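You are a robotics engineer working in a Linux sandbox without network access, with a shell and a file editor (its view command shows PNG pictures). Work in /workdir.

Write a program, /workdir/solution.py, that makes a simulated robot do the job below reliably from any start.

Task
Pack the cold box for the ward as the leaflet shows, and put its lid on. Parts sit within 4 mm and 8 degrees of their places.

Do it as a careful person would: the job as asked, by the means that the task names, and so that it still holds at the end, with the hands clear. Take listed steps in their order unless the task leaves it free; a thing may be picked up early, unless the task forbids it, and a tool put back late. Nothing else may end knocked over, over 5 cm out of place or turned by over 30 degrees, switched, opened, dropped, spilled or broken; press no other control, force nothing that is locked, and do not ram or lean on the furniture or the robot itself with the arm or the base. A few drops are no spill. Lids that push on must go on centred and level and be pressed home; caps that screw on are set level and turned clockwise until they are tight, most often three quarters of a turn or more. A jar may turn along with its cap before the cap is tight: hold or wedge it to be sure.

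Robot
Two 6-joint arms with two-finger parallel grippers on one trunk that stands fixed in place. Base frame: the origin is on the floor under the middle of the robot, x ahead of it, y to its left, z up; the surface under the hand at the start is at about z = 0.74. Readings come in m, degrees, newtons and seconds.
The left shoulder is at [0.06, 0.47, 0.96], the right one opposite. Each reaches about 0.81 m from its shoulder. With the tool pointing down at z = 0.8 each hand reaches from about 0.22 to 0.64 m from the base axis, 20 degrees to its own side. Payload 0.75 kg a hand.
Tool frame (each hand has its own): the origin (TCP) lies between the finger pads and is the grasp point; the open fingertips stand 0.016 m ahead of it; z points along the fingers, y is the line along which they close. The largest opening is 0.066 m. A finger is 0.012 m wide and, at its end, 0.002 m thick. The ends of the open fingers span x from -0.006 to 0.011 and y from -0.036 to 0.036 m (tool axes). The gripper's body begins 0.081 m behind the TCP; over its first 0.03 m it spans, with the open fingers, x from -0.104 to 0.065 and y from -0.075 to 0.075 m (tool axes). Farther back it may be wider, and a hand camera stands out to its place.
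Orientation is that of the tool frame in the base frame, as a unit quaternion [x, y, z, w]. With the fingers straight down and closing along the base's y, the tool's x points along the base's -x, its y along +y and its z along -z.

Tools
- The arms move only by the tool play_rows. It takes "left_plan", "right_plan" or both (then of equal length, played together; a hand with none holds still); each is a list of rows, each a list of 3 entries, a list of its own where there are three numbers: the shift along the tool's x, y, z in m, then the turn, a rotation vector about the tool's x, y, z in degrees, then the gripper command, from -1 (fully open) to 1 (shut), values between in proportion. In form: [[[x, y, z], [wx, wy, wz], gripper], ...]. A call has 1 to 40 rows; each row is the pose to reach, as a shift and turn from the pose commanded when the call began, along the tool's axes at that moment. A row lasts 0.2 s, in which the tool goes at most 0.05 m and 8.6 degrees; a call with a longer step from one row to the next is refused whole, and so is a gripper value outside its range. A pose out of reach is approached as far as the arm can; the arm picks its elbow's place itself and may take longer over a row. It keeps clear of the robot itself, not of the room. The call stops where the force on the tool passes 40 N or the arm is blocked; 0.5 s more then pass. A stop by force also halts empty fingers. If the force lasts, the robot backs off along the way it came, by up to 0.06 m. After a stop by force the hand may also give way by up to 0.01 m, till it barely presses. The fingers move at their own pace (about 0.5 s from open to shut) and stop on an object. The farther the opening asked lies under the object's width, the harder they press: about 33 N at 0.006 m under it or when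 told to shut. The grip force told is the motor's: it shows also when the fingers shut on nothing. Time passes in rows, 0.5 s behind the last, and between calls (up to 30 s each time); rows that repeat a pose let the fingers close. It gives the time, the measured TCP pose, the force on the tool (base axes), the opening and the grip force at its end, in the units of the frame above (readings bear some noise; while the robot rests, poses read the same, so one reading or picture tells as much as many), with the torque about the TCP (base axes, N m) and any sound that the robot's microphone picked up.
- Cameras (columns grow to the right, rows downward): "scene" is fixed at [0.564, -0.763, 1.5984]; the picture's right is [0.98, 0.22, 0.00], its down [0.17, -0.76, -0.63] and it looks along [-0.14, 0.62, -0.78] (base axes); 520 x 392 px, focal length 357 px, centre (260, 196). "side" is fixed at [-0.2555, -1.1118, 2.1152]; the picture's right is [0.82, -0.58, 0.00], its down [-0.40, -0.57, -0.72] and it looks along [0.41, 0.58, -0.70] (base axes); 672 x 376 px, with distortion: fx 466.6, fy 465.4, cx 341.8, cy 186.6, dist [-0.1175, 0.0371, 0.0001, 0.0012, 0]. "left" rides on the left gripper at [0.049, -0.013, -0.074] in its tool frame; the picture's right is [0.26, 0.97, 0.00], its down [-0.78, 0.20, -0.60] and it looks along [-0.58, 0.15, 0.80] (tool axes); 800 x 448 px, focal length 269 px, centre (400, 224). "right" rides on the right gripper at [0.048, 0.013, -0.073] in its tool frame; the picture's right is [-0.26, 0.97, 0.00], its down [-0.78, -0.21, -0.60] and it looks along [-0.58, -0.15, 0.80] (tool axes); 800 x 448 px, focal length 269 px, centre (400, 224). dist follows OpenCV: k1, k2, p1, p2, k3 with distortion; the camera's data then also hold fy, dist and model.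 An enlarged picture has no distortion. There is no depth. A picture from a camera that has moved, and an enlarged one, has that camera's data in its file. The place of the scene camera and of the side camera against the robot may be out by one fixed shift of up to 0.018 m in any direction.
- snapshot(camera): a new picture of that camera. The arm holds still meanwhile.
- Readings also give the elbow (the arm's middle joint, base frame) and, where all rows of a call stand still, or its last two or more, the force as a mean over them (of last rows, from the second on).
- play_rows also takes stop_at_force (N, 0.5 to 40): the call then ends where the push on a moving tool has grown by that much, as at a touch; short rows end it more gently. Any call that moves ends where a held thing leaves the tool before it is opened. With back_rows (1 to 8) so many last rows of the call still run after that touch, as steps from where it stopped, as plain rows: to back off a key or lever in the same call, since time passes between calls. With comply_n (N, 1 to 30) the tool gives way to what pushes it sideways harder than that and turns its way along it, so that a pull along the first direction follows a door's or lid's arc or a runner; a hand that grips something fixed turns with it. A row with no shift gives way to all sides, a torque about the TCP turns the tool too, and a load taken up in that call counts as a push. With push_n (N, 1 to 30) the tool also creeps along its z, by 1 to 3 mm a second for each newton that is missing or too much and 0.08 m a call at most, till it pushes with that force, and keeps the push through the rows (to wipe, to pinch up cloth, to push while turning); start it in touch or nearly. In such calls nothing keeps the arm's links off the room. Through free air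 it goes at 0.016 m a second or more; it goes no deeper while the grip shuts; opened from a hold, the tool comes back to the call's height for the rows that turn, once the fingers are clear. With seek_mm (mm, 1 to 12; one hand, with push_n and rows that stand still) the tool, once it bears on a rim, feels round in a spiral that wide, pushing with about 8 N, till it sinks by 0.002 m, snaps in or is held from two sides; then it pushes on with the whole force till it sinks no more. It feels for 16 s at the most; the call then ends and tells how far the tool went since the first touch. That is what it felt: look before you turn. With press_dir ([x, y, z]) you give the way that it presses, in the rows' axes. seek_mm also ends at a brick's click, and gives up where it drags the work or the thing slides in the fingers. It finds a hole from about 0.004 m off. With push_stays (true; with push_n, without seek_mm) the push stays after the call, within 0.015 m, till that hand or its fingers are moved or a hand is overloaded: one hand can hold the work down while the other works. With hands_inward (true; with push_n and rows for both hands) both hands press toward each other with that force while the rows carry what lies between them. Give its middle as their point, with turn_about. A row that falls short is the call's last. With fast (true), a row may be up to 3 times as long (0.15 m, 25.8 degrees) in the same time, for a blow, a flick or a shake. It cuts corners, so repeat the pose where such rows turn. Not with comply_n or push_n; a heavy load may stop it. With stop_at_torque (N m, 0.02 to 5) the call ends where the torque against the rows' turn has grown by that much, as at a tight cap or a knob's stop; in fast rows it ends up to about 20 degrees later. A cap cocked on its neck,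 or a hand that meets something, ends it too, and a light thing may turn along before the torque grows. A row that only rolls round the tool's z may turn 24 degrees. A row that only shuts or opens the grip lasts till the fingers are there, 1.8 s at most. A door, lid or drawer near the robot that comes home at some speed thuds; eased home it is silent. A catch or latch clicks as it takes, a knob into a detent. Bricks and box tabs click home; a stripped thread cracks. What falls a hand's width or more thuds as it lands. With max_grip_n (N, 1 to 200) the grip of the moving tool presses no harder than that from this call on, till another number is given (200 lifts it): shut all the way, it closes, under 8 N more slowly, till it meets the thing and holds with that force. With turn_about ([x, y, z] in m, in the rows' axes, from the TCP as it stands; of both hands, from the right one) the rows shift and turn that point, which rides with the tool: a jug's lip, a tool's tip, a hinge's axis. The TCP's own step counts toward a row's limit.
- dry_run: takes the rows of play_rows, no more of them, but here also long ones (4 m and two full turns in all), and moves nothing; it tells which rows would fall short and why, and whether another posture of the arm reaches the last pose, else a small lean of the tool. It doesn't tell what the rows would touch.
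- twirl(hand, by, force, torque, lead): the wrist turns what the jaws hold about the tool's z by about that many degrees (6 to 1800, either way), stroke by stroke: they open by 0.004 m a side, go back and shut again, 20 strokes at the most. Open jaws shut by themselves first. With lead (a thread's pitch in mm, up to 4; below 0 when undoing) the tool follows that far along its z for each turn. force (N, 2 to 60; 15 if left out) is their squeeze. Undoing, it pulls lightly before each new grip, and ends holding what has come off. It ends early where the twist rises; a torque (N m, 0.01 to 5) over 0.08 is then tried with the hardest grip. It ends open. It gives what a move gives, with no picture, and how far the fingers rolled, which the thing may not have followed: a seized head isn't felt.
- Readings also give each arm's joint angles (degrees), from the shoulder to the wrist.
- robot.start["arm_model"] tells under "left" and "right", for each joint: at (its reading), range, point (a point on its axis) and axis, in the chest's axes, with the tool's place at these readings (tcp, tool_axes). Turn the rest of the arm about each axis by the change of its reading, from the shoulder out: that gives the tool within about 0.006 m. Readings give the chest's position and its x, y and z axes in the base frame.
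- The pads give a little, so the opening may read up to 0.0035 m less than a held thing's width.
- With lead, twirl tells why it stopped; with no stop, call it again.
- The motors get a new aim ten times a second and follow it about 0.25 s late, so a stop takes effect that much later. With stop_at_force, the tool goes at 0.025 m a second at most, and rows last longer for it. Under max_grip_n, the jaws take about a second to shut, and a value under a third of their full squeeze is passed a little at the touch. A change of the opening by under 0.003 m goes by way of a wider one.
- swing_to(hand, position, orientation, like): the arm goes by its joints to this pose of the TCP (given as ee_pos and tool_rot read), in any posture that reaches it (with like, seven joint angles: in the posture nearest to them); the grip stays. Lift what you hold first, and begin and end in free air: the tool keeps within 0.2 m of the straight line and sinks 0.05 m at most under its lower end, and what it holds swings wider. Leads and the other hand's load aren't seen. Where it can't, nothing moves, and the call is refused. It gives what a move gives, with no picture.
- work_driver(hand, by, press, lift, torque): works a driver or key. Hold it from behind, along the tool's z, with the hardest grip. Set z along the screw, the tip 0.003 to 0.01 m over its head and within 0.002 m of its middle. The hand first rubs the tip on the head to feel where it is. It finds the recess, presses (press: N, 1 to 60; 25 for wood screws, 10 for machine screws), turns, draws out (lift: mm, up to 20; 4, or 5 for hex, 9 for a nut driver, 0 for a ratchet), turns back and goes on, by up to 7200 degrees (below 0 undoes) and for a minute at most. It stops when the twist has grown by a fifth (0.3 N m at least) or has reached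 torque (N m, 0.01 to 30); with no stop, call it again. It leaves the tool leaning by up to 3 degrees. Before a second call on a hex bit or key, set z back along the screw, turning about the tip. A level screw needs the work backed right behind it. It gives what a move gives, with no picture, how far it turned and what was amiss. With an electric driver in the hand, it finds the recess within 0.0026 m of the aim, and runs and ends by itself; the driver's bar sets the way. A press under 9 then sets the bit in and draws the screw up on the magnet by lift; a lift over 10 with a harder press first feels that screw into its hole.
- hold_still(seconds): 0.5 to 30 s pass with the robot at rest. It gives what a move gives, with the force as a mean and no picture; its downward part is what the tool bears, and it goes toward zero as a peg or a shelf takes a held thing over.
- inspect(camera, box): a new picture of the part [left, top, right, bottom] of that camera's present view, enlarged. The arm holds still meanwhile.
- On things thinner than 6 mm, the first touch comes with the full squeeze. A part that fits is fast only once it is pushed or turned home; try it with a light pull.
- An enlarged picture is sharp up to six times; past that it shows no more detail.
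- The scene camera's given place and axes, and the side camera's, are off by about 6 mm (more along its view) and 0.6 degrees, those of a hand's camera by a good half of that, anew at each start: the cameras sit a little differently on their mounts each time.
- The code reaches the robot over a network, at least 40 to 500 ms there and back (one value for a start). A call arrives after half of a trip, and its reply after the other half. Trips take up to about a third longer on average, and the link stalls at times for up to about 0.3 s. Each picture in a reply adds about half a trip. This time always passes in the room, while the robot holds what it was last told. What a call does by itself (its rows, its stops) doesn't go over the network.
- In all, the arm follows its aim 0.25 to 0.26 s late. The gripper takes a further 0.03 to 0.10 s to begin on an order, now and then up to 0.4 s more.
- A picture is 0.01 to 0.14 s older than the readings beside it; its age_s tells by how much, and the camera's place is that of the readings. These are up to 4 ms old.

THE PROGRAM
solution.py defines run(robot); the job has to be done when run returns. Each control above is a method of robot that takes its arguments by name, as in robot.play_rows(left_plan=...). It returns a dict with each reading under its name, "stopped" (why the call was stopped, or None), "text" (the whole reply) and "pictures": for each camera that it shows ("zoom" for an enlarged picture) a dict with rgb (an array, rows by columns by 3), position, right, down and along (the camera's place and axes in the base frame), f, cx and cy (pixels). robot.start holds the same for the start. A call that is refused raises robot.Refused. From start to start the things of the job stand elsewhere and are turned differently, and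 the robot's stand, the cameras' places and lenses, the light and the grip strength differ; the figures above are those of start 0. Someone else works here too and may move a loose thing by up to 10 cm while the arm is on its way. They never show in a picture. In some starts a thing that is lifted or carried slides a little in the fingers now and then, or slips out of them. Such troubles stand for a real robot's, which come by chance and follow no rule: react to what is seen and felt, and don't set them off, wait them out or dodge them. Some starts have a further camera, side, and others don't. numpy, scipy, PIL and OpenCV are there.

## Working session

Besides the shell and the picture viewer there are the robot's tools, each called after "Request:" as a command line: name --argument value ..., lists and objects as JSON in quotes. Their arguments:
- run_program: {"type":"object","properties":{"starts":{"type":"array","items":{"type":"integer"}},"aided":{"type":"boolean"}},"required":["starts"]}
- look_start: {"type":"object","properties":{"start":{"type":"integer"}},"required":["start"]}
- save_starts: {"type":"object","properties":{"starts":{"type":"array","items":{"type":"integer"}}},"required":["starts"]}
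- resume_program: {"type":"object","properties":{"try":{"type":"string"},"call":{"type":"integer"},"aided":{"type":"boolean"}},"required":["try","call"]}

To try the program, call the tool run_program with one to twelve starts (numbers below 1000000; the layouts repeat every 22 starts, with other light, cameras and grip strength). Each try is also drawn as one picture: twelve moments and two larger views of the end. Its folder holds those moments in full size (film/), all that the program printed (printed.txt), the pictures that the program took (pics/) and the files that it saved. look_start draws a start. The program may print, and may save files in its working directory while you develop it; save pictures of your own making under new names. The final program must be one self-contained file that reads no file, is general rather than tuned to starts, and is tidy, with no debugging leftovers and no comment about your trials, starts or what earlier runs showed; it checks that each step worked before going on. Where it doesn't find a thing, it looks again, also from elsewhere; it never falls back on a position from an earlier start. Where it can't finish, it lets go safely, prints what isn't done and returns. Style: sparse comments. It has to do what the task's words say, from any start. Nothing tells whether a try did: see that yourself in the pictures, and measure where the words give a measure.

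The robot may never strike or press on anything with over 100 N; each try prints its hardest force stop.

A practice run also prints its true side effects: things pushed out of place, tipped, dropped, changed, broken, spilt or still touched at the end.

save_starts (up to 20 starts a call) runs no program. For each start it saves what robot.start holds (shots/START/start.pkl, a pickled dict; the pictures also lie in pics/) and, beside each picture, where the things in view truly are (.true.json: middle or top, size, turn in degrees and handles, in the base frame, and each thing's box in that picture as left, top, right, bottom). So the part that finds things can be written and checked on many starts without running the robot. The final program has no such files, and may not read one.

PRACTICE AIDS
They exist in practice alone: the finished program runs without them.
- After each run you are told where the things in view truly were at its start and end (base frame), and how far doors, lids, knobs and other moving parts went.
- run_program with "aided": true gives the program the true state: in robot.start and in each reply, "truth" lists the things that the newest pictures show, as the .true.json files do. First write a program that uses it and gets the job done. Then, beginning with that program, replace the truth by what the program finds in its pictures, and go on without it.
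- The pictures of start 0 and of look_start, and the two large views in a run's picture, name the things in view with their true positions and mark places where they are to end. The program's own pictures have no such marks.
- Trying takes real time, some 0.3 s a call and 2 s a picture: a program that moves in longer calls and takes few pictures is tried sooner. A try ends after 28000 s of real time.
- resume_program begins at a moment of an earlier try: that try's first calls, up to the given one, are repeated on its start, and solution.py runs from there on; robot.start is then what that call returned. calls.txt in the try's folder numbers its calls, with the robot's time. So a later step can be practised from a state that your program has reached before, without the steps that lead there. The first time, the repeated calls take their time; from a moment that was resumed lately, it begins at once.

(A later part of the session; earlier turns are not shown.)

```bash
cd /workdir && sed -n '/def route/,/def vantage/p' src/f_plan.py; cat dev/rec.py; cat tools/sumry.py; python3 tools/sumry.py 021 | cut -c1-600
```

```text
    def route(self, arm, goal):
        """Postures by which the arm gets to a goal posture clear of everything."""
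        def above(q):
            Q = arm.solve(raised(np.array([arm.true(q)] * 3), np.array([0.04, 0.09, 0.15])))[0]
            return [[]] + [[x] for x in Q[np.isfinite(strain(Q, 0))]]

        best, most = None, -np.inf
        options = sorted(itertools.product(enumerate(above(arm.q)), enumerate(above(goal))), key=lambda x: x[0][0] + x[1][0])
        for stations in [a + b + [goal] for (_, a), (_, b) in options] + [above(arm.q)[-1] + [arm.home] + above(goal)[-1] + [goal]]:
            Q = np.array([arm.q] + stations)
            Q = np.vstack([np.linspace(a, b, 3 + int(np.abs(b - a) @ [0.6, 0.6, 0.5, 0.2, 0.25, 0.1])) for a, b in zip(Q, Q[1:])])
            c, p = self.margins(arm, Q), arm.true(Q)[:, :3, 3]
            need = np.min([0.03 + 0 * c] + [c[k] - 0.003 + 0.15 * norm(p - p[k], axis=1) for k in (0, -1)], 0)
            if (c - need).min() >= 0:
                return stations
            if (c - need).min() > most:
                best, most = stations, (c - need).min()
        return best

    def vantage(self, arm, T):


import pickle, time, traceback
LOG, NOTES, REC, LIMIT = [], [], [], 520
NAMES={'cold box':BOX,'cool pack':PACK,'insulin vial':VIAL,'temperature logger':LOGGER,'vial insert':INSERT,'cold box lid':LID}
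OUT=open('debug.txt','w')
def say(*a):
    print('%3d'%REC[0].n,*a,file=OUT,flush=True)
def six(D):
    return '[%s mm %s deg]'%(' '.join('%.1f'%x for x in D[:3,3]*1e3),' '.join('%.1f'%x for x in np.degrees(logm(D[:3,:3]))))
def truth_rel(kind,near):
    """true foot of the part nearest to a point, in the box frame"""
    tr=getattr(REC[0],'truth_',None) or []
    b=[t for t in tr if t['name']=='cold box']; c=[t for t in tr if NAMES.get(t['name']) is kind]
    if not b or not c: return ''
    t=min(c,key=lambda t:norm(np.subtract(t['centre'],near))); B=at(*b[0]['centre'][:2],TABLE,b[0]['yaw'])
    return 'TRUE centre in box %s yaw %d tilt %d'%((xf(inv(B),t['centre'])*1e3).round(0),wrap(t['yaw']-b[0]['yaw']),t['tilt'])
def DEBUG(what,*a):
    job=REC[1] if len(REC)>1 else None
    if what in('load','box','part'):
        arm,view,F=a[:3]; kind=arm.held.kind if what=='load' else BOX if what=='box' else a[3].kind
        NOTES.append(dict(n=REC[0].n,what=what,kind=kind.name,T=F.T,cam=view.T,count=F.count,share=F.share,opening=view.opening,tool=arm.true(view.q)))
        if what=='load': say('   load',F.count,'%.2f'%F.share,six(inv(arm.hold)@inv(arm.true(view.q))@F.T),'open %.1f'%(view.opening*1e3))
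        elif what=='box':
            if F.count: say('   box',F.count,'%.2f'%F.share,six(inv(job.scene.box.T)@F.T))
        elif F.count and norm(a[3].centre-view.eye)<.2: say('   part',kind.name,F.count,'%.2f'%F.share,six(inv(a[3].T)@F.T))
    elif what=='watch':
        view,lid,box,arm=a
        for k,F in((arm.held.kind,lid),(BOX,box)): NOTES.append(dict(n=REC[0].n,what=what,kind=k.name,T=F.T,cam=view.T,count=F.count,share=F.share,opening=view.opening,tool=view.arm.true(view.q)))
        say('   watch',lid.count,'%.2f'%lid.share,box.count,'%.2f'%box.share,six(inv(box.T)@lid.T),'corr',((inv(box.T)@lid.T-inv(job.scene.box.T)@arm.tool@arm.hold)[:3,3]*1e3).round(1))
    elif what=='move':
        m=a[0];k=m.part.kind
        say('MOVE',k.name,m.arm.side,'at',m.part.centre.round(3),'a%d p%d c%.1f'%(m.index[0],k.pitches[m.index[1]],m.cost),'' if m.target is None else '> %s tilt %d yaw %d'%(m.target[:2,3].round(2),tilt_of(m.target),yaw_of(m.target)),'t=%.0f'%REC[0].t)
    elif what=='grasp': say('  grasp err',six(inv(a[1])@a[0].tool))
    elif what=='down': say('  down',six(inv(a[1])@a[0].tool@a[0].hold))
    elif what=='miss':
        way,aside,why=a; arm=way.arm; B=inv(job.scene.box.T); goal=B@way.place(0,aside); T=B@arm.tool@arm.hold; D=T@inv(goal); D[:3,3]=T[:3,3]-goal[:3,3]
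        say('  ',why,six(D),'%.1f'%(way.miss(aside)[0]*1e3),truth_rel(arm.held.kind,xf(arm.tool@arm.hold,(0,0,arm.held.kind.height/2))) if LOG[-1]['call']=='snapshot' else '')
    elif what=='seated':
        p,view=a; T=p.in_box; e=p.seat.error(T)
        say(' SEATED',p.kind.name,p.seen is view,(xf(T,(0,0,p.kind.height/2))*1e3).round(1),'err %.1f mm %.1f deg'%(e[0]*1e3,e[1]),truth_rel(p.kind,p.centre))
    else: say(what,*a)


class Recorder:
    def __init__(self, robot):
        self.robot, self.start, self.Refused, self.n = robot, robot.start, robot.Refused, 0
        REC.append(self)
        self.keep("start", {}, robot.start)

    def keep(self, name, args, r):
        d = {k: v for k, v in r.items() if k not in ("pictures",)}
        d["pictures"] = {c: {k: v for k, v in p.items() if k != "rgb"} for c, p in r.get("pictures", {}).items()}
        LOG.append(dict(call=name, n=self.n, args=args, reply=d, wall=time.time()))
        if "t" in r: self.t = r["t"]
        if r.get("truth"): self.truth_ = r["truth"]
        if r.get("stopped"): say("   STOPPED", r["stopped"])
        for l in r.get('text','').split('\n'):
            if any(w in l for w in('sound','heard','click','thud','seek','push')): say('   TEXT',l[:200])

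    def __getattr__(self, name):
        f = getattr(self.robot, name)

        def call(**args):
            if self.n > LIMIT: raise RuntimeError('call budget')
            r = f(**args)
            self.n += 1
            self.keep(name, args, r)
            return r
        return call


real_run, real_init = run, Job.__init__
def init(self, robot):
    real_init(self, robot); REC.append(self)
Job.__init__ = init


def run(robot):
    np.set_printoptions(precision=4, suppress=True, linewidth=170)
    try:
        real_run(Recorder(robot))
    except Exception:
        print(traceback.format_exc()); say(traceback.format_exc())
    finally:
        print('calls',REC[0].n,'t %.0f'%REC[0].t,'cpu %.0f'%time.process_time())
        pickle.dump(LOG, open("log.pkl", "wb")); pickle.dump(NOTES, open("notes.pkl", "wb"))
import sys,glob,re
for d in sorted(glob.glob('/workdir/runs/%s_start*'%sys.argv[1]),key=lambda d:int(d.split('start')[1])):
    out=[]
    for l in open(d+'/debug.txt'):
        w=l.split()
        if len(w)<2: continue
        if w[1]=='MOVE':
            m=re.search(r'MOVE (.*) (left|right) at .*\] (a\d+ p-?\d+ c[\d.inf]+) (>)?',l); out.append('\n   %s %s%s %s%s'%(w[0],m[1].split()[-1],m[2][0].upper(),m[3],' >' if m[4] else ''))
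        elif w[1]=='SEATED':
            m=re.search(r'SEATED (.*) (True|False) .*err ([\d.]+) mm ([\d.]+)',l); out.append('%s%s(%s/%s)'%(m[1].split()[-1][:3],'' if m[2]=='True' else '?',m[3],m[4]))
        elif w[1] in('SLIPPED','STOPPED'): out.append('**'+w[1]+w[0])
        elif w[1]=='TEXT' and 'thud' in l: out.append('**thud'+w[0])
        elif w[1] in('align','enter','home','down','watch'): out.append(w[1][0])
    print(d.split('/')[-1],' '.join(out))
021_start105 
   21 boxL a9 p7 c0.4 > 
   33 packR a0 p-7 c1.2 **STOPPED41 **SLIPPED41 
   45 packR a0 p-7 c1.3 a a e a e h h h pac(0.4/0.9) 
   72 packR a0 p22 c2.5 w a w e a e h h h h pac(1.4/0.7) 
   101 insertL a8 p0 c0.0 a a e a e h h h h ins(1.4/0.3) 
   131 vialL a23 p0 c0.8 a a e h h via(0.8/0.6) 
   153 vialL a22 p7 c1.5 a a a e a e h h via(1.7/1.1) 
   184 vialL a2 p7 c1.8 a a a e a e h h via(1.3/0.8) 
   214 loggerL a3 p-52 c11.9 > d 
   228 loggerL a3 p0 c0.1 a a e h h log(1.4/0.4) pac(1.6/1.0) via(1.8/0.5) via(1.5/0.4) via(0.8/0.8) log?(1.3/0.4) pac?(0.4/0.9) pac(0.6/0.4) 
   253 lidR a0 p7 c0.3 w w a w e h lid(0.7/0.4)
021_start126 
   21 boxL a13 p15 c0.6 > 
   32 packR a0 p-7 c1.5 a a e a a e h h h h pac(2.0/1.2) 
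   63 packR a12 p-82 c20.7 > d 
   77 packR a0 p52 c11.1 > d 
   93 packR a12 p15 c2.3 w a w a w a w e a e h h h pac(2.0/0.9) 
   128 insertL a4 p7 c1.5 a e a e h h h h ins(0.6/0.4) 
   154 vialL a21 p0 c0.7 a a e h h via(0.7/1.2) 
   175 vialR a7 p0 c1.0 a e h h via(0.6/1.0) 
   195 vialL a23 p135 c28.5 >
021_start132 
   21 boxR a7 p0 c0.1 > 
   33 packR a0 p-7 c1.5 a a e a e h h h h pac(1.9/1.2) 
   62 packR a12 p15 c1.6 w a w a w e a e h h h pac(0.9/0.8) 
   93 insertL a6 p7 c0.4 a a e a a a e h h h h ins(1.5/0.4) 
   127 vialL a22 p0 c1.1 **STOPPED135 **thud135 **SLIPPED135 **thud136 
   146 vialL a23 p0 c1.6 a a a a a a a a a a a e h h via(1.2/0.5) 
   195 vialL a22 p15 c2.0 
   197 vialL a21 p15 c2.9 a a a a e h via(0.5/1.1) 
   223 vialL a0 p97 c14.0 >
021_start133 
   21 boxR a7 p0 c0.0 > 
   33 packR a12 p-7 c1.2 a e a e h h h h pac(0.4/1.5) 
   60 packR a0 p15 c2.5 w a w a w e a a e h h h h pac(2.1/0.6) 
   95 insertL a5 p7 c0.1 w a w e a e h h h h ins(1.7/0.3) 
   126 vialL a0 p0 c0.7 a e h h via(1.0/0.8) 
   147 vialL a16 p7 c1.9 a a e h h via(1.6/0.5) 
   169 vialL a22 p15 c2.6 a e h h via(1.4/0.5) 
   188 loggerL a3 p-7 c5.5 a e h h log(0.7/0.3) pac(1.5/0.9) pac(1.2/0.7) via?(1.4/0.5) via(1.0/1.0) via(1.9/1.0) via(0.9/0.5) log(0.5/1.0) 
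   211 lidR a0 p0 c0.0 w w a w e h lid(1.4/0.5)
021_start134 
   21 vialR a3 p0 c4.4 > d 
   35 loggerL a2 p-15 c4.4 > d 
   50 boxL a0 p0 c0.1 > 
   62 packR a0 p15 c1.3 **SLIPPED70 
   74 packR a12 p15 c1.3 w a w e a a e h h h h pac(2.0/0.7) 
   105 packR a12 p-7 c1.3 a e a a a e h h h h pac(0.5/0.3) 
   137 insertL a1 p0 c0.0 a e a e h h h h ins?(0.7/0.0) ins(1.7/0.7) 
   166 vialR a3 p0 c1.0 a a a a e h via(1.3/1.4) 
   191 vialL a23 p-7 c1.5 a a a a e h h via(0.6/0.1) 
   230 vialL a22 p15 c1.9 a a e h h via(2.2/0.6) 
   253 loggerL a3 p0 c0.2 a a e h h log(0.6/0.1) pac(1.0/0.3) via(1.7/0.7) via?(1.8/1.4) via(0.4/0.3) log?(0.6/0.1) pac(2.1/1.2) 
   277 lidR a0 p0 c0.1 w w a w e h lid(1.2/0.3)
021_start136 
   21 loggerR a2 p-7 c5.1 > 
   23 loggerL a2 p-15 c5.2 > d 
   39 boxL a14 p15 c0.8 > 
   50 packR a0 p-7 c1.5 a a a e a a e h h h h pac(1.8/1.7) 
   84 packR a12 p30 c3.3 w a w a w e a a a e h h h h pac(3.0/0.2) 
   121 insertL a15 p22 c1.8 a e a e h h h h ins(1.8/0.4) 
   149 vialL a22 p0 c0.7 a a e h via(1.6/1.1) 
   169 vialL a18 p7 c1.5 a a a e h via(2.1/0.7) 
   192 vialL a19 p7 c1.7 a a a e h h via(1.5/0.7) 
   217 loggerL a1 p0 c0.1 a e h h log(1.1/0.7) pac(2.7/1.1) pac?(1.8/1.7) pac(2.2/0.4) via(1.1/0.5) via(1.0/1.7) via(2.0/0.2) log?(1.1/0.7) 
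   241 lidR a0 p7 c0.7 w w a w e h lid(0.9/0.1)
021_start137 
   21 vialL a21 p0 c4.4 > d 
   35 loggerL a2 p7 c5.1 > d 
   50 boxL a12 p7 c0.3 > 
   62 packR a12 p-7 c1.3 a e a e h h h h pac(0.9/1.2) 
   88 packR a0 p15 c1.6 w a w e a a a a e h h h h pac(2.3/1.0) 
   124 insertL a0 p7 c0.2 w a w a w a w e a a e h h h h h **STOPPED175 **STOPPED176 d **STOPPED181 **STOPPED182 d **STOPPED185 **STOPPED189 **STOPPED190 d **STOPPED195 **STOPPED196 d **STOPPED201 **STOPPED202 d **STOPPED207 **STOPPED208 d **STOPPED213 **STOPPED214 d **STOPPED219 **STOPPED220 d
021_start140 
   21 packR a2 p0 c4.4 > **SLIPPED28 
   32 packR a2 p0 c4.3 > d 
   47 boxL a15 p7 c0.2 > 
   61 packR a0 p-7 c1.2 a a e a a e a e a a a a e a e a a e a a e h h h h pac(1.1/1.0) 
   134 packR a12 p-15 c3.3 a e a e h h h h pac(2.2/0.9) 
   161 insertL a9 p0 c0.4 w a e a a e h h h ins(1.1/0.2) 
   194 vialL a23 p0 c0.9 a e h h via(1.1/1.3) 
   214 vialL a0 p7 c1.5 
   216 vialL a0 p0 c0.9 a a a a e h h via(1.2/1.2) 
   241 vialL a22 p22 c3.6 a a a e h h via(3.8/0.3) 
   265 loggerL a3 p0 c0.3 a a e h h log(0.2/0.1) pac(2.0/1.2) via?(2.2/0.3) via(1.4/0.3) log?(0.6/0.2) pac(1.5/1.6) via?(0.9/1.2) 
   290 lidR a0 p0 c0.1 w w a w e h lid(0.8/0.4)
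021_start141 
   21 boxL a14 p15 c0.5 > 
   32 packR a0 p-7 c1.2 a e a e h h h h pac(1.7/1.2) 
   59 packR a0 p22 c1.7 w a w e a a e h h h h h pac(1.3/0.3) 
   92 insertL a3 p15 c1.0 a e a e h h h h ins(1.1/0.3) 
   120 vialL a22 p0 c0.7 a a e h via(1.1/1.3) 
   140 vialL a0 p7 c1.6 a a e h h via(0.2/1.0) 
   162 vialL a22 p15 c1.7 a a e h via(3.0/0.4) 
   183 loggerL a1 p0 c0.2 a e h h log(1.3/0.6) pac?(1.7/1.2) pac(1.3/0.5) pac?(1.3/0.3) pac?(1.3/0.3) via?(2.6/0.4) via?(1.2/1.3) via?(0.9/1.0) log?(1.3/0.6) 
   208 lidR a1 p22 c8.8 w w a w a w e h lid(0.7/0.3)
021_start145 
   21 vialL a19 p0 c4.2 > d 
   36 loggerL a0 p0 c4.2 > d 
   50 boxL a12 p7 c0.3 > 
   63 packR a0 p-7 c1.4 a e a e h h h h pac(2.8/0.8) 
   90 packR a12 p15 c2.1 w a w a w a w e a a a a e h h h h pac(3.5/0.9) 
   131 insertL a23 p0 c0.1 w a w a w a w a w e a e h h h h ins(0.5/0.6) 
   171 vialL a21 p0 c0.9 a e h h via(2.0/1.2) 
   192 vialL a22 p0 c1.4 a a a a a a a e h h via(0.5/1.2) 
   227 vialL a22 p22 c3.4 a a e h via(0.5/0.5) 
   249 loggerL a3 p0 c0.3 a e h log(1.5/0.7) pac(3.6/1.7) pac?(2.8/0.8) via?(1.0/0.5) via(0.9/0.9) via?(2.2/1.2) log?(1.4/0.5) 
   269 lidR a0 p0 c0.1 w w a w e h lid(1.8/0.8)
021_start150 
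   21 loggerR a3 p0 c3.6 > d 
   35 boxL a12 p7 c0.3 > 
   49 packR a0 p-7 c1.3 a e a e h h h h pac(0.9/1.0) 
   75 packR a0 p22 c2.0 w a w e a e h h h h pac(3.2/0.9) 
   104 insertL a1 p0 c0.0 a a e a e h h h h ins?(1.2/0.1) ins(1.3/0.3) 
   136 vialL a22 p0 c0.9 a e h h via(1.3/1.1) 
   155 vialL a23 p0 c1.3 a a a a e h h via(1.3/0.4) 
   181 vialL a22 p15 c1.9 a a e h h via(0.6/0.4) 
   202 loggerR a3 p0 c0.2 a a a e h h log(1.1/0.2) pac(1.4/0.3) pac(3.3/0.3) via?(0.6/0.4) via?(0.9/0.4) via(1.4/0.1) via(0.9/0.5) log?(0.9/0.2) 
   230 lidR a0 p0 c0.1 w w a w a w e h lid(1.0/0.1)
021_start151 
   21 packR a2 p0 c4.5 > d 
   36 vialL a23 p0 c4.2 > d 
   52 boxR a14 p22 c1.5 > 
   66 packR a0 p-7 c1.2 a e a e h h h h pac(2.2/0.7) 
   93 packR a12 p15 c1.2 w a w e a a e h h h h pac(1.4/0.8) 
   124 insertL a5 p15 c0.5 w a w a e a e h h h h ins(1.3/0.2) 
   157 vialL a1 p0 c0.8 a a a e h h via(0.6/0.8) 
   181 vialL a23 p0 c1.5 a a a a e h h via(0.4/0.6) 
   208 vialL a22 p30 c8.7 > d 
   223 vialL a23 p15 c2.2 a a a a e h h via(1.7/1.4) 
   249 loggerL a1 p0 c0.4 a a a e h h log(1.0/0.3) pac(1.0/2.2) pac(2.6/2.0) via?(0.7/0.8) via(1.6/0.3) via?(0.4/0.6) log?(1.0/0.3) 
   275 lidR a0 p7 c0.1 w w a w e h lid(1.3/0.3)
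```

```bash
cd /workdir && cat src/c_parts.py
```

```text
# ---------------------------------------------------------------- the hand and the parts

DOWN = rot("y", 180)
PAD_X = 0.002
TIPS = np.array([(-0.0045, 0, 0.015), (0.0095, 0, 0.015)])
BODY = [corners((-0.033, -0.077, -0.102), (0.033, 0.077, -0.074)),
        corners((0.03, -0.036, -0.115), (0.067, 0.036, -0.066)),
        corners((-0.104, -0.026, -0.138), (-0.033, 0.026, -0.092)),
        corners((-0.036, -0.036, -0.24), (0.036, 0.036, -0.1))]
BODY_POINTS = np.vstack([lattice(C, n) for C, n in zip(BODY, [(4, 9, 2), (3, 4, 3), (4, 3, 3), (3, 3, 5)])])
HAND_BALLS = [(0, 0, -0.01), (0, 0, -0.15), (0.045, 0, -0.09), (-0.078, 0, -0.115)] + [(0, y, z) for y in (-0.05, 0, 0.05) for z in (-0.05, -0.09)]
WEDGE = np.array([p for x0, x1 in ((-0.021, -0.001), (0.018, 0.0086)) for y0, y1 in ((0.003, -0.0008), (0.0235, 0.0006))
                  for p in ((x0, y0, -0.037), (x1, y1, 0.0145))])
KNUCKLE = corners((-0.027, 0.003, -0.078), (0.022, 0.0265, -0.036))
LUMP = np.array([(0.018 + x, y, z - 0.049) for x, z, _ in ring(0.0115, 0, 8) for y in (0.004, 0.0265)])
FINGER_POINTS = np.vstack([lattice(WEDGE, (4, 2, 9)), TIPS, TIPS - (0, 0, 0.004), lattice(KNUCKLE, (4, 3, 3)), LUMP])


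def both_fingers(P, opening):
    return [(P + [0, opening / 2, 0]) * [1, side, 1] for side in (1, -1)]


HAND_CORNERS = np.vstack(BODY[:3] + both_fingers(TIPS, 0.066))


def finger_solids(opening):
    return [planes(P) for C in (WEDGE, KNUCKLE, LUMP) for P in both_fingers(C, opening)]


def hand_points(opening):
    return np.vstack(both_fingers(FINGER_POINTS, opening) + [BODY_POINTS])


def fingertips(opening):
    edges = [Edge(P, "black", keep=lambda P, _: P[:, 2] > -0.012) for P in both_fingers(np.array(
        [(x, y, 0.014) for x in (-0.00095, 0.0086) for y in (-0.00075, 0.00045)]
        + [(-0.0124, 0.0022, -0.02), (0.0141, 0.0022, -0.02), (-0.015, 0.0161, -0.02), (0.0151, 0.0161, -0.02)]), opening)]
    return Shape(edges, [], (0, 0, 0))


class Kind(Shape):
    """A part's looks and bulk, and how it is held. Its frame has the origin in the middle of its foot."""

    def __init__(self, name, count, edges, slabs, markers, paint, turns, spots, lowest, pitches, lying=()):
        self.slabs = np.array([s + (0.0,) * (7 - len(s)) for s in slabs])
        outlines = [prism(*s, n=3) for s in self.slabs]
        self.points = np.unique(np.vstack(outlines).round(4), axis=0)
        self.foot = self.points[self.points[:, 2] == 0]
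        self.height, self.radius = self.points[:, 2].max(), norm(self.points[:, :2], axis=1).max()
        self.skin = np.vstack([lattice(corners(P.min(0), P.max(0)), 2 + (np.ptp(P, axis=0) / 0.02).astype(int)) for P in outlines])
        super().__init__(edges, [planes(P) for P in outlines], (0, 0, 0.7 * self.height))
        self.name, self.count, self.markers, self.paint, self.turns = name, count, markers.split(), paint, turns
        self.rests = [np.eye(4)] + [pose((0, 0, z)) @ rot(axis, angle) @ pose((0, 0, -self.height / 2)) for z, axis, angle in lying]
        self.widths = np.array([width for _, width in spots])
        self.pitches, self.round = np.asarray(pitches, float), len(spots) > 16
        G = np.array([T for T, _ in spots])[:, None] @ DOWN @ rot("y", -self.pitches) @ pose((-PAD_X, 0, -0.005))
        lift = np.maximum(lowest - xf(G, TIPS)[..., 2].min(-1), 0) - np.interp(np.abs(self.pitches), (105, 112, 127, 135), (0, 0.02, 0.023, 0.029))
        way = np.where(np.abs(self.pitches[:, None]) < 40, G[..., :3, 2], UP)
        self.grasps = shifted(G, way * lift[..., None] / way[..., 2:])
        usable = [[distance(xf(g, hand_points(w + 0.012)), self.slabs).min() > 0.001 for g in row]
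                  for row, w in zip(self.grasps, self.widths)]
        self.effort = np.where(usable, (G[..., 2, 1] / 0.09) ** 2, np.inf)

    def levelled(self, T):
        """The nearest pose in which the part rests on level ground."""
        up = T[2, :3]
        down = unit(up * [1, 1, 0]) if self.turns > 2 and abs(up[2]) < 0.7 else np.sign(up) * (np.abs(up) == np.abs(up).max())
        return turned(T, self.centre, down, UP)

    def squared(self, hold, point):
        """A pose in the hand after the pads have centred the part at this point of it."""
        across = hold[1, :3]
        hold = turned(hold, point, unit(across * [1, 1, 0] if self.round else np.rint(across * [1, 1, 0])), np.array([0.0, 1, 0]))
        return shifted(hold, xf(hold, point) * [0, -1, 0])


def around(z, width, step):
    return [(at(0, 0, z, a), width) for a in range(0, 360, step)]


def outward(n=40):
    return ring(1.0, 0.0, n)


TILTS, ALL_TILTS = np.arange(-52.5, 53, 7.5), np.arange(-135, 136, 7.5)
RIM, FLOOR, RIBS, FOAM, SOCKET, PLUG = 0.1, 0.016, 0.068, 0.0298, 0.022, 0.008
HOLES, SLOT = [(0.03, 0.03), (-0.03, 0.03), (-0.03, -0.03)], (0.03, -0.03)
SHELL = np.vstack([subdivided(rounded(0.106, 0.076, 0.014, z))[0] for z in (0, RIM)])
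PACK_BODY = filleted(0.0098, 0.057, 0, 0.0566, 0.005, 0.0046)
LOGGER_BODY = filleted(0.015, 0.006, 0, 0.06, 0.0029, 0.0022)
FOAM_BODY = prism(0.0625, 0.0585, 0, FOAM, 0.0078)
POST = np.vstack([drum(0.0079, FOAM, 0.0705), ring(0.0064, 0.072)])
PACK_CAP = np.vstack([drum(0.0084, 0.0566, 0.0715), ring(0.0074, 0.0725)])
VIAL_CAP = np.vstack([drum(0.011, 0.055, 0.0573), ring(0.0103, 0.058)])
HANDLE = np.vstack([prism(0.0358, 0.0083, 0.0435, 0.0455), prism(0.0353, 0.0078, 0.045, 0.046),
                    prism(0.0342, 0.0065, 0.0222, 0.04)])


def clear_of_label(P, sight):
    """Seen along its wall, the edge of the label would pass for the wall's foot."""
    return (P[:, 2] > 0.002) | (P[:, 1] > -0.07) | (np.abs(sight[:, 1]) > 0.3)


def insert_edges(faint):
    return ([Edge(rounded(0.01924, 0.0086, 0.0024, 0.03, *SLOT), "yellow", None, UP, line=True),
             Edge(FOAM_BODY, "foam", extra=faint), Edge(POST, "white", "foam", extra=faint)]
            + [Edge(ring(0.016, FOAM, 40, *xy), "foam", "foam", UP, shade=-1, extra=faint) for xy in HOLES])


BOX = Kind(
    "cold box", 1,
    [Edge(SHELL, "blue", keep=clear_of_label), Edge(rounded(0.0921, 0.0622, 0.0002, RIM)[::-1], "blue", "grey", UP)],
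    [(0.008, 0.062, 0, RIM, 0, x, 0) for x in (-0.098, 0.098)] + [(0.092, 0.008, 0, RIM, 0, 0, y) for y in (-0.068, 0.068)]
    + [(0.008, 0.008, 0, RIM, 0.008, x, y) for x in (-0.096, 0.096) for y in (-0.066, 0.066)] + [(0.09, 0.06, 0, FLOOR)],
    "blue", [(SHELL, 1), (rounded(0.092, 0.062, 0.001, RIM), 0)], 2,
    [(at(x, y, 0.086, a), 0.016) for x in (-0.04, 0, 0.04) for y in (-0.068, 0.068) for a in (0, 180)]
    + [(at(x, 0, 0.086, a), 0.016) for x in (-0.098, 0.098) for a in (90, 270)], 0.076, np.arange(-30, 31, 7.5))
PACK = Kind(
    "cool pack", 2,
    [Edge(PACK_BODY, "glossy cyan", keep=lambda P, _: P[:, 2] > 0.045, glossy=True),
     Edge(PACK_BODY, "glossy cyan", keep=lambda P, _: P[:, 2] <= 0.045, glossy=True, extra=True),
     Edge(PACK_CAP, "grey", "glossy cyan|board", extra=True)]
    + [Edge(PACK_CAP, "grey", "grey", shade=s, extra=True) for s in (1, -1)],
    [(0.0099, 0.057, 0, 0.0566, 0.005), (0.0084, 0.0084, 0.0566, 0.074, 0.0084)],
    "cyan", [(PACK_BODY, 1), (PACK_CAP, 0)], 2, around(0.066, 0.0168, 15), 0.0585, np.arange(-90, 91, 7.5),
    [(0.01, "y", 90), (0.057, "x", 90)])
INSERT = Kind(
    "vial insert", 1, insert_edges(False),
    [(0.0625, 0.0585, 0, FOAM, 0.0078), (0.0079, 0.0079, FOAM, 0.072, 0.0079)],
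    "dark foam", [(FOAM_BODY, 1), (POST, 0), (rounded(0.02, 0.012, 0.002, FOAM, 0.03, -0.034), 0)], 1,
    around(0.057, 0.0158, 15), 0.04, TILTS)
VIAL = Kind(
    "vial", 3,
    [Edge(VIAL_CAP, "orange"), Edge(ring(0.0151, 0.0262), "orange", "grey", outward(), extra=True),
     Edge(ring(0.0151, 0.0363)[::-1], "orange", "grey", outward()[::-1], extra=True)],
    [(0.015, 0.015, 0, 0.042, 0.015), (0.0103, 0.0103, 0.042, 0.058, 0.0103)],
    "orange", [(drum(0.015, 0, 0.026), 0), (drum(0.015, 0.026, 0.036), 1), (drum(0.015, 0.036, 0.042), 0), (VIAL_CAP, 1)], 24,
    around(0.036, 0.03, 15), SOCKET + 0.003, ALL_TILTS, [(0.015, "y", 90)])
LOGGER = Kind(
    "logger", 1, [Edge(LOGGER_BODY, "yellow|pale yellow")], [(0.015, 0.006, 0, 0.06, 0.0029)], "yellow", [(LOGGER_BODY, 1)], 2,
    [(at(0, 0, 0.046, a), 0.03 if a % 180 else 0.012) for a in range(0, 360, 90)], SOCKET + 0.008, ALL_TILTS,
    [(0.006, "x", -90), (0.015, "y", 90)])
LID = Kind(
    "lid", 1,
    [Edge(rounded(0.106, 0.076, 0.014, 0.0222), "white", None, UP, shade=1), Edge(HANDLE, "blue"),
     Edge(prism(0.106, 0.076, 0.0085, 0.0222, 0.014), "grey", "board|blue", extra=True)],
    [(0.106, 0.076, PLUG, 0.0222, 0.014), (0.0342, 0.0065, 0.0222, 0.046), (0.088, 0.058, 0, PLUG)],
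    "blue", [(HANDLE, 1)], 2, [(T @ rot("x", a), w) for T, w in around(0.035, 0.014, 180) for a in (0, -7, 7, -14, 14)], 0.026, np.arange(-37.5, 38, 7.5))
PACKED_INSERT = Shape(insert_edges(True), INSERT.solids, INSERT.centre)
KINDS = [BOX, LID, INSERT, PACK, VIAL, LOGGER]
TOPS = {PACK: ("glossy cyan", lattice(corners((-0.004, -0.048, 0.0566), (0.004, 0.048, 0.0566)), (2, 12, 1))),
        VIAL: ("orange", ring(0.007, 0.058, 12)), LOGGER: ("yellow", lattice(corners((-0.011, -0.003, 0.06), (0.011, 0.003, 0.06)), (6, 2, 1)))}
DISPLAY = np.array([[[(x, 0, z) for x in np.linspace(-0.008, 0.008, 5)] for z in rows] for rows in ((0.042, 0.051), (0.009, 0.036))])
PRINT = np.array([[[(0, side * y, band + z) for y in np.linspace(0.028, 0.0385, 8)] for side in (1, -1) for z in np.linspace(0, 0.008, 4)]
                  for band in (0.033, 0.0156)])
FACES = {LOGGER: (0.06, np.array([0, 0.006, 0]), DISPLAY), PACK: (0.0566, np.array([0.0098, 0, 0]), PRINT)}


class Part:
    def __init__(self, kind, T):
        self.kind, self.T = kind, T
        self.seat = self.in_box = self.seen = None
        self.misses = np.zeros(kind.effort.shape)

    @property
    def centre(self):
        return xf(self.T, (0, 0, self.kind.height / 2))

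    def solids(self, grow=0.0):
        return moved(self.T, self.kind.solids, grow)


# ---------------------------------------------------------------- finding parts

def in_work_area(P):
    return (P[..., 0] > 0.2) & (P[..., 0] < 0.8) & (np.abs(P[..., 1]) < 0.8)


def open_pixels(view, z, others):
    """Where the picture shows the work area at this height with nothing known in front of it."""
    w, h = view.size // 5
    uv = (np.stack(np.meshgrid(np.arange(w), np.arange(h)), -1).reshape(-1, 2) + 0.5) * view.size / (w, h) - 0.5
    P = view.on_plane(uv, z)
    ok = in_work_area(P)
    ok[ok] = ~hidden(view.eye, P[ok], view.blockers + list(others))
    return cv2.resize(ok.reshape(h, w).astype(np.float32), tuple(view.size), interpolation=cv2.INTER_LINEAR) > 0.9


def match(view, kind, signed, poses):
    """Slides each pose till its painted silhouette covers the kind's colour; gives (score, pose), best first."""
    uv = np.vstack([view.project(xf(T, P)) for T in poses[::2] for P, _ in kind.paint])
    middle, half = (uv.min(0) + uv.max(0)) / 2, min(np.ptp(uv, axis=0).max() / 2, 500)
    k = min(1.0, 20 / half)
    n, slide = int(2 * half * k) + 10, int(0.7 * half * k) + 2
    origin = middle * k - n / 2
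    small = cv2.resize(signed, None, fx=k, fy=k, interpolation=cv2.INTER_AREA)
    shift = np.c_[np.eye(2), slide - origin - (k - 1) / 2]
    window = cv2.warpAffine(small, shift, (n + 2 * slide,) * 2)
    out = []
    for T in poses:
        paint = np.zeros((n, n), np.uint8)
        for P, value in kind.paint[::1 if xf(inv(T), view.eye)[2] > 0.03 else -1]:
            outline = np.clip(view.project(xf(T, P)) * k - origin, -500, 500)
            cv2.fillConvexPoly(paint, cv2.convexHull((outline * 16).astype(np.int32)), value, shift=4)
        template = 2.0 * paint.astype(np.float32) - cv2.dilate(paint, np.ones((7, 7)))
        scores = cv2.matchTemplate(window, template, cv2.TM_CCORR) / max(np.abs(template).sum(), 1)
        _, score, _, place = cv2.minMaxLoc(scores)
        c = xf(T, kind.centre)
        out.append((score, shifted(T, view.on_plane(view.project(c) + (np.array(place) - slide) / k, c[2]) - c)))
    return sorted(out, key=lambda x: -x[0])


def blobs(view, kind, others, z):
    """Patches of a kind's colour that are about its size: where they are, and a map that is positive on them."""
    free = open_pixels(view, z - 0.01, others)
    size = np.prod(np.sort(np.ptp(next(P for P, value in kind.paint if value), axis=0))[1:])
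    for marker in kind.markers:
        signed = (2 * view.colour(marker) - 1) * free
        mask = cv2.morphologyEx((signed > 0).astype(np.uint8), cv2.MORPH_CLOSE, np.ones((3, 3)))
        _, _, stats, centres = cv2.connectedComponentsWithStats(mask)
        for i in 1 + np.argsort(-stats[1:, 4])[:10]:
            p = view.on_plane(centres[i], z)
            if stats[i, 4] >= 25 and 0.08 < stats[i, 4] * (view.depth(p) / view.f) ** 2 / size < 6:
                yield p, signed


def spot(view, kind, others=(), level=TABLE + 0.003, tilt=2.5, fallen=False):
    """Fits of the parts of one kind that a picture shows, apart from the solids known; fallen ones may stand on edge."""
    info, found = spread(0.02, 0.002 * tilt, tilt, 10), []
    for p, signed in blobs(view, kind, others, level + kind.height / 2):
        if any(norm(xf(F.T, kind.centre) - p) < kind.radius + 0.02 for F in found):
            continue
        for _ in range(3 if kind is BOX else 1):
            poses = [at(p[0], p[1], level, yaw) @ rest for rest in kind.rests[:2 + fallen]
                     for yaw in range(0, 360 // (kind.turns if rest is kind.rests[0] else 1), 15)]
            guesses = match(view, kind, signed, poses)
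            p = guesses[0][1][:3, 3]
        tried, fits = [], []
        for score, T in guesses:
            if score > max(0.25, guesses[0][0] - 0.2) and len(tried) < 4 and all(gap(T, U)[1] > 40 for U in tried):
                tried.append(T)
                fits.append(fit([view], kind, T, info, others, 0.003 + 0.15 * kind.radius))
        fits = [F for F in fits if F.good(0.55, 8 + kind.radius * view.f / view.depth(p) / 3)]
        if fits:
            found.append(max(fits, key=lambda F: F.merit))
    return found
```

```bash
cd /workdir && sed -n '/^124 /,/^190 /p' runs/021_start137/debug.txt | cut -c1-200 | grep -v "   part\|   box" | head -120; ls runs/021_start137
```

```text
124  SEATED cool pack True [-79.6  -0.6  54.9] err 2.3 mm 1.0 deg TRUE centre in box [-80.  -1.  53.] yaw -180 tilt 0
124 MOVE vial insert left at [0.636 0.456 0.779] a0 p7 c0.2  t=258
130   grasp err [0.6 1.3 1.6 mm -0.1 0.3 -0.2 deg]
133    load 222 0.99 [0.2 0.6 0.3 mm 0.2 -0.1 0.3 deg] open 14.8
135    load 202 0.90 [0.0 0.0 -0.0 mm 0.0 0.0 -0.0 deg] open 14.8
138    load 225 1.00 [-0.0 -0.1 0.0 mm -0.1 -0.0 -0.0 deg] open 14.8
140    watch 136 0.80 122 0.91 [2.2 4.5 106.9 mm -0.1 -0.3 0.2 deg] corr [ 1.6  2.1 -2.6]
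140    align [2.2 4.5 90.9 mm -0.1 -0.3 0.2 deg] 5.3 TRUE centre in box [  2.   5. 142.] yaw 0 tilt 0
142    load 225 1.00 [0.0 -0.0 -0.0 mm -0.0 -0.0 0.0 deg] open 14.8
143    watch 138 0.82 136 0.90 [0.4 2.0 107.8 mm 0.1 -0.2 -0.4 deg] corr [-0.4  1.1 -0.1]
143    align [0.4 2.0 91.8 mm 0.1 -0.2 -0.4 deg] 2.5 TRUE centre in box [  1.   1. 144.] yaw 0 tilt 0
145    load 216 0.96 [0.0 0.2 -0.2 mm 0.2 0.1 0.1 deg] open 14.8
146    watch 130 0.78 139 0.91 [-0.1 0.9 107.9 mm 0.3 -0.3 0.2 deg] corr [-0.1  0.4  0.2]
146    align [-0.1 0.9 91.9 mm 0.3 -0.3 0.2 deg] 1.1 TRUE centre in box [  1.   0. 144.] yaw 0 tilt 0
148    load 225 1.00 [-0.1 -0.2 0.2 mm -0.2 -0.0 -0.2 deg] open 14.8
149    watch 106 0.76 132 0.93 [-0.9 -1.1 85.9 mm -0.1 0.3 0.0 deg] corr [0.9 0.1 0.3]
149    enter [-0.9 -1.1 69.9 mm -0.1 0.3 0.0 deg] 1.4 TRUE centre in box [ -1.  -1. 121.] yaw 0 tilt 0
151    load 195 0.86 [-0.1 0.4 0.5 mm 0.8 0.0 0.0 deg] open 14.8
151    align [-2.0 -0.8 57.0 mm 0.5 0.6 0.1 deg] 2.2 TRUE centre in box [ -1.  -1. 108.] yaw 0 tilt 1
153    load 222 0.99 [0.1 -0.5 -0.5 mm -0.9 -0.1 -0.1 deg] open 14.8
153    align [-0.9 -1.4 59.4 mm -1.0 -0.0 -0.1 deg] 1.8 TRUE centre in box [  0.  -1. 111.] yaw 0 tilt 1
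155    load 157 0.70 [7.7 -0.0 1.0 mm 0.0 -10.0 -0.3 deg] open 14.7
155    enter [2.6 1.3 43.2 mm -0.1 -9.4 -0.2 deg] 3.9 TRUE centre in box [-2.  2. 94.] yaw 0 tilt 9
156    home [-6.8 2.0 28.2 mm -0.2 0.6 0.3 deg] 7.5 
157    home [-5.6 3.1 21.4 mm -0.1 0.5 0.3 deg] 6.9 
160    home [-1.3 2.8 22.2 mm 0.3 -0.1 0.0 deg] 3.1 
163    home [2.1 3.4 23.0 mm 0.7 -0.7 0.1 deg] 4.1 
166    home [2.1 2.9 23.0 mm 0.6 -0.8 0.3 deg] 4.0 
172    load 218 0.88 [20.9 -0.6 6.1 mm -0.6 -28.0 -0.6 deg] open 14.6
174    load 243 0.99 [0.1 0.0 0.0 mm 0.0 -0.1 0.0 deg] open 14.6
175    STOPPED stopped in row 4 (left hand): the force on the tool passed its limit at 40 N (the readings are from after the stop); the commanded pose is now the measured one
176    STOPPED stopped in row 16 (left hand): the force on the tool passed its limit at 40 N (the readings are from after the stop); the commanded pose is now the measured one
176   down [-44.7 20.5 61.9 mm -2.8 -5.5 -0.5 deg]
180    load 235 0.96 [0.0 0.1 0.0 mm 0.2 -0.0 -0.0 deg] open 14.6
181    STOPPED stopped in row 2 (left hand): the force on the tool passed its limit at 40 N (the readings are from after the stop); the commanded pose is now the measured one
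182    STOPPED stopped in row 17 (left hand): the force on the tool passed its limit at 40 N (the readings are from after the stop); the commanded pose is now the measured one
182   down [-52.8 24.5 46.6 mm -1.5 -3.3 -0.2 deg]
185    STOPPED stopped in row 5 (left hand): the force on the tool passed its limit at 40 N (the readings are from after the stop); the commanded pose is now the measured one
188    load 234 0.95 [0.0 0.1 0.0 mm 0.1 0.0 -0.0 deg] open 14.6
189    STOPPED stopped in row 4 (left hand): the force on the tool passed its limit at 40 N (the readings are from after the stop); the commanded pose is now the measured one
190    STOPPED stopped in row 17 (left hand): the force on the tool passed its limit at 40 N (the readings are from after the stop); the commanded pose is now the measured one
calls.txt
debug.txt
film
film.png
log.pkl
notes.pkl
pics
printed.txt
solution.py
```

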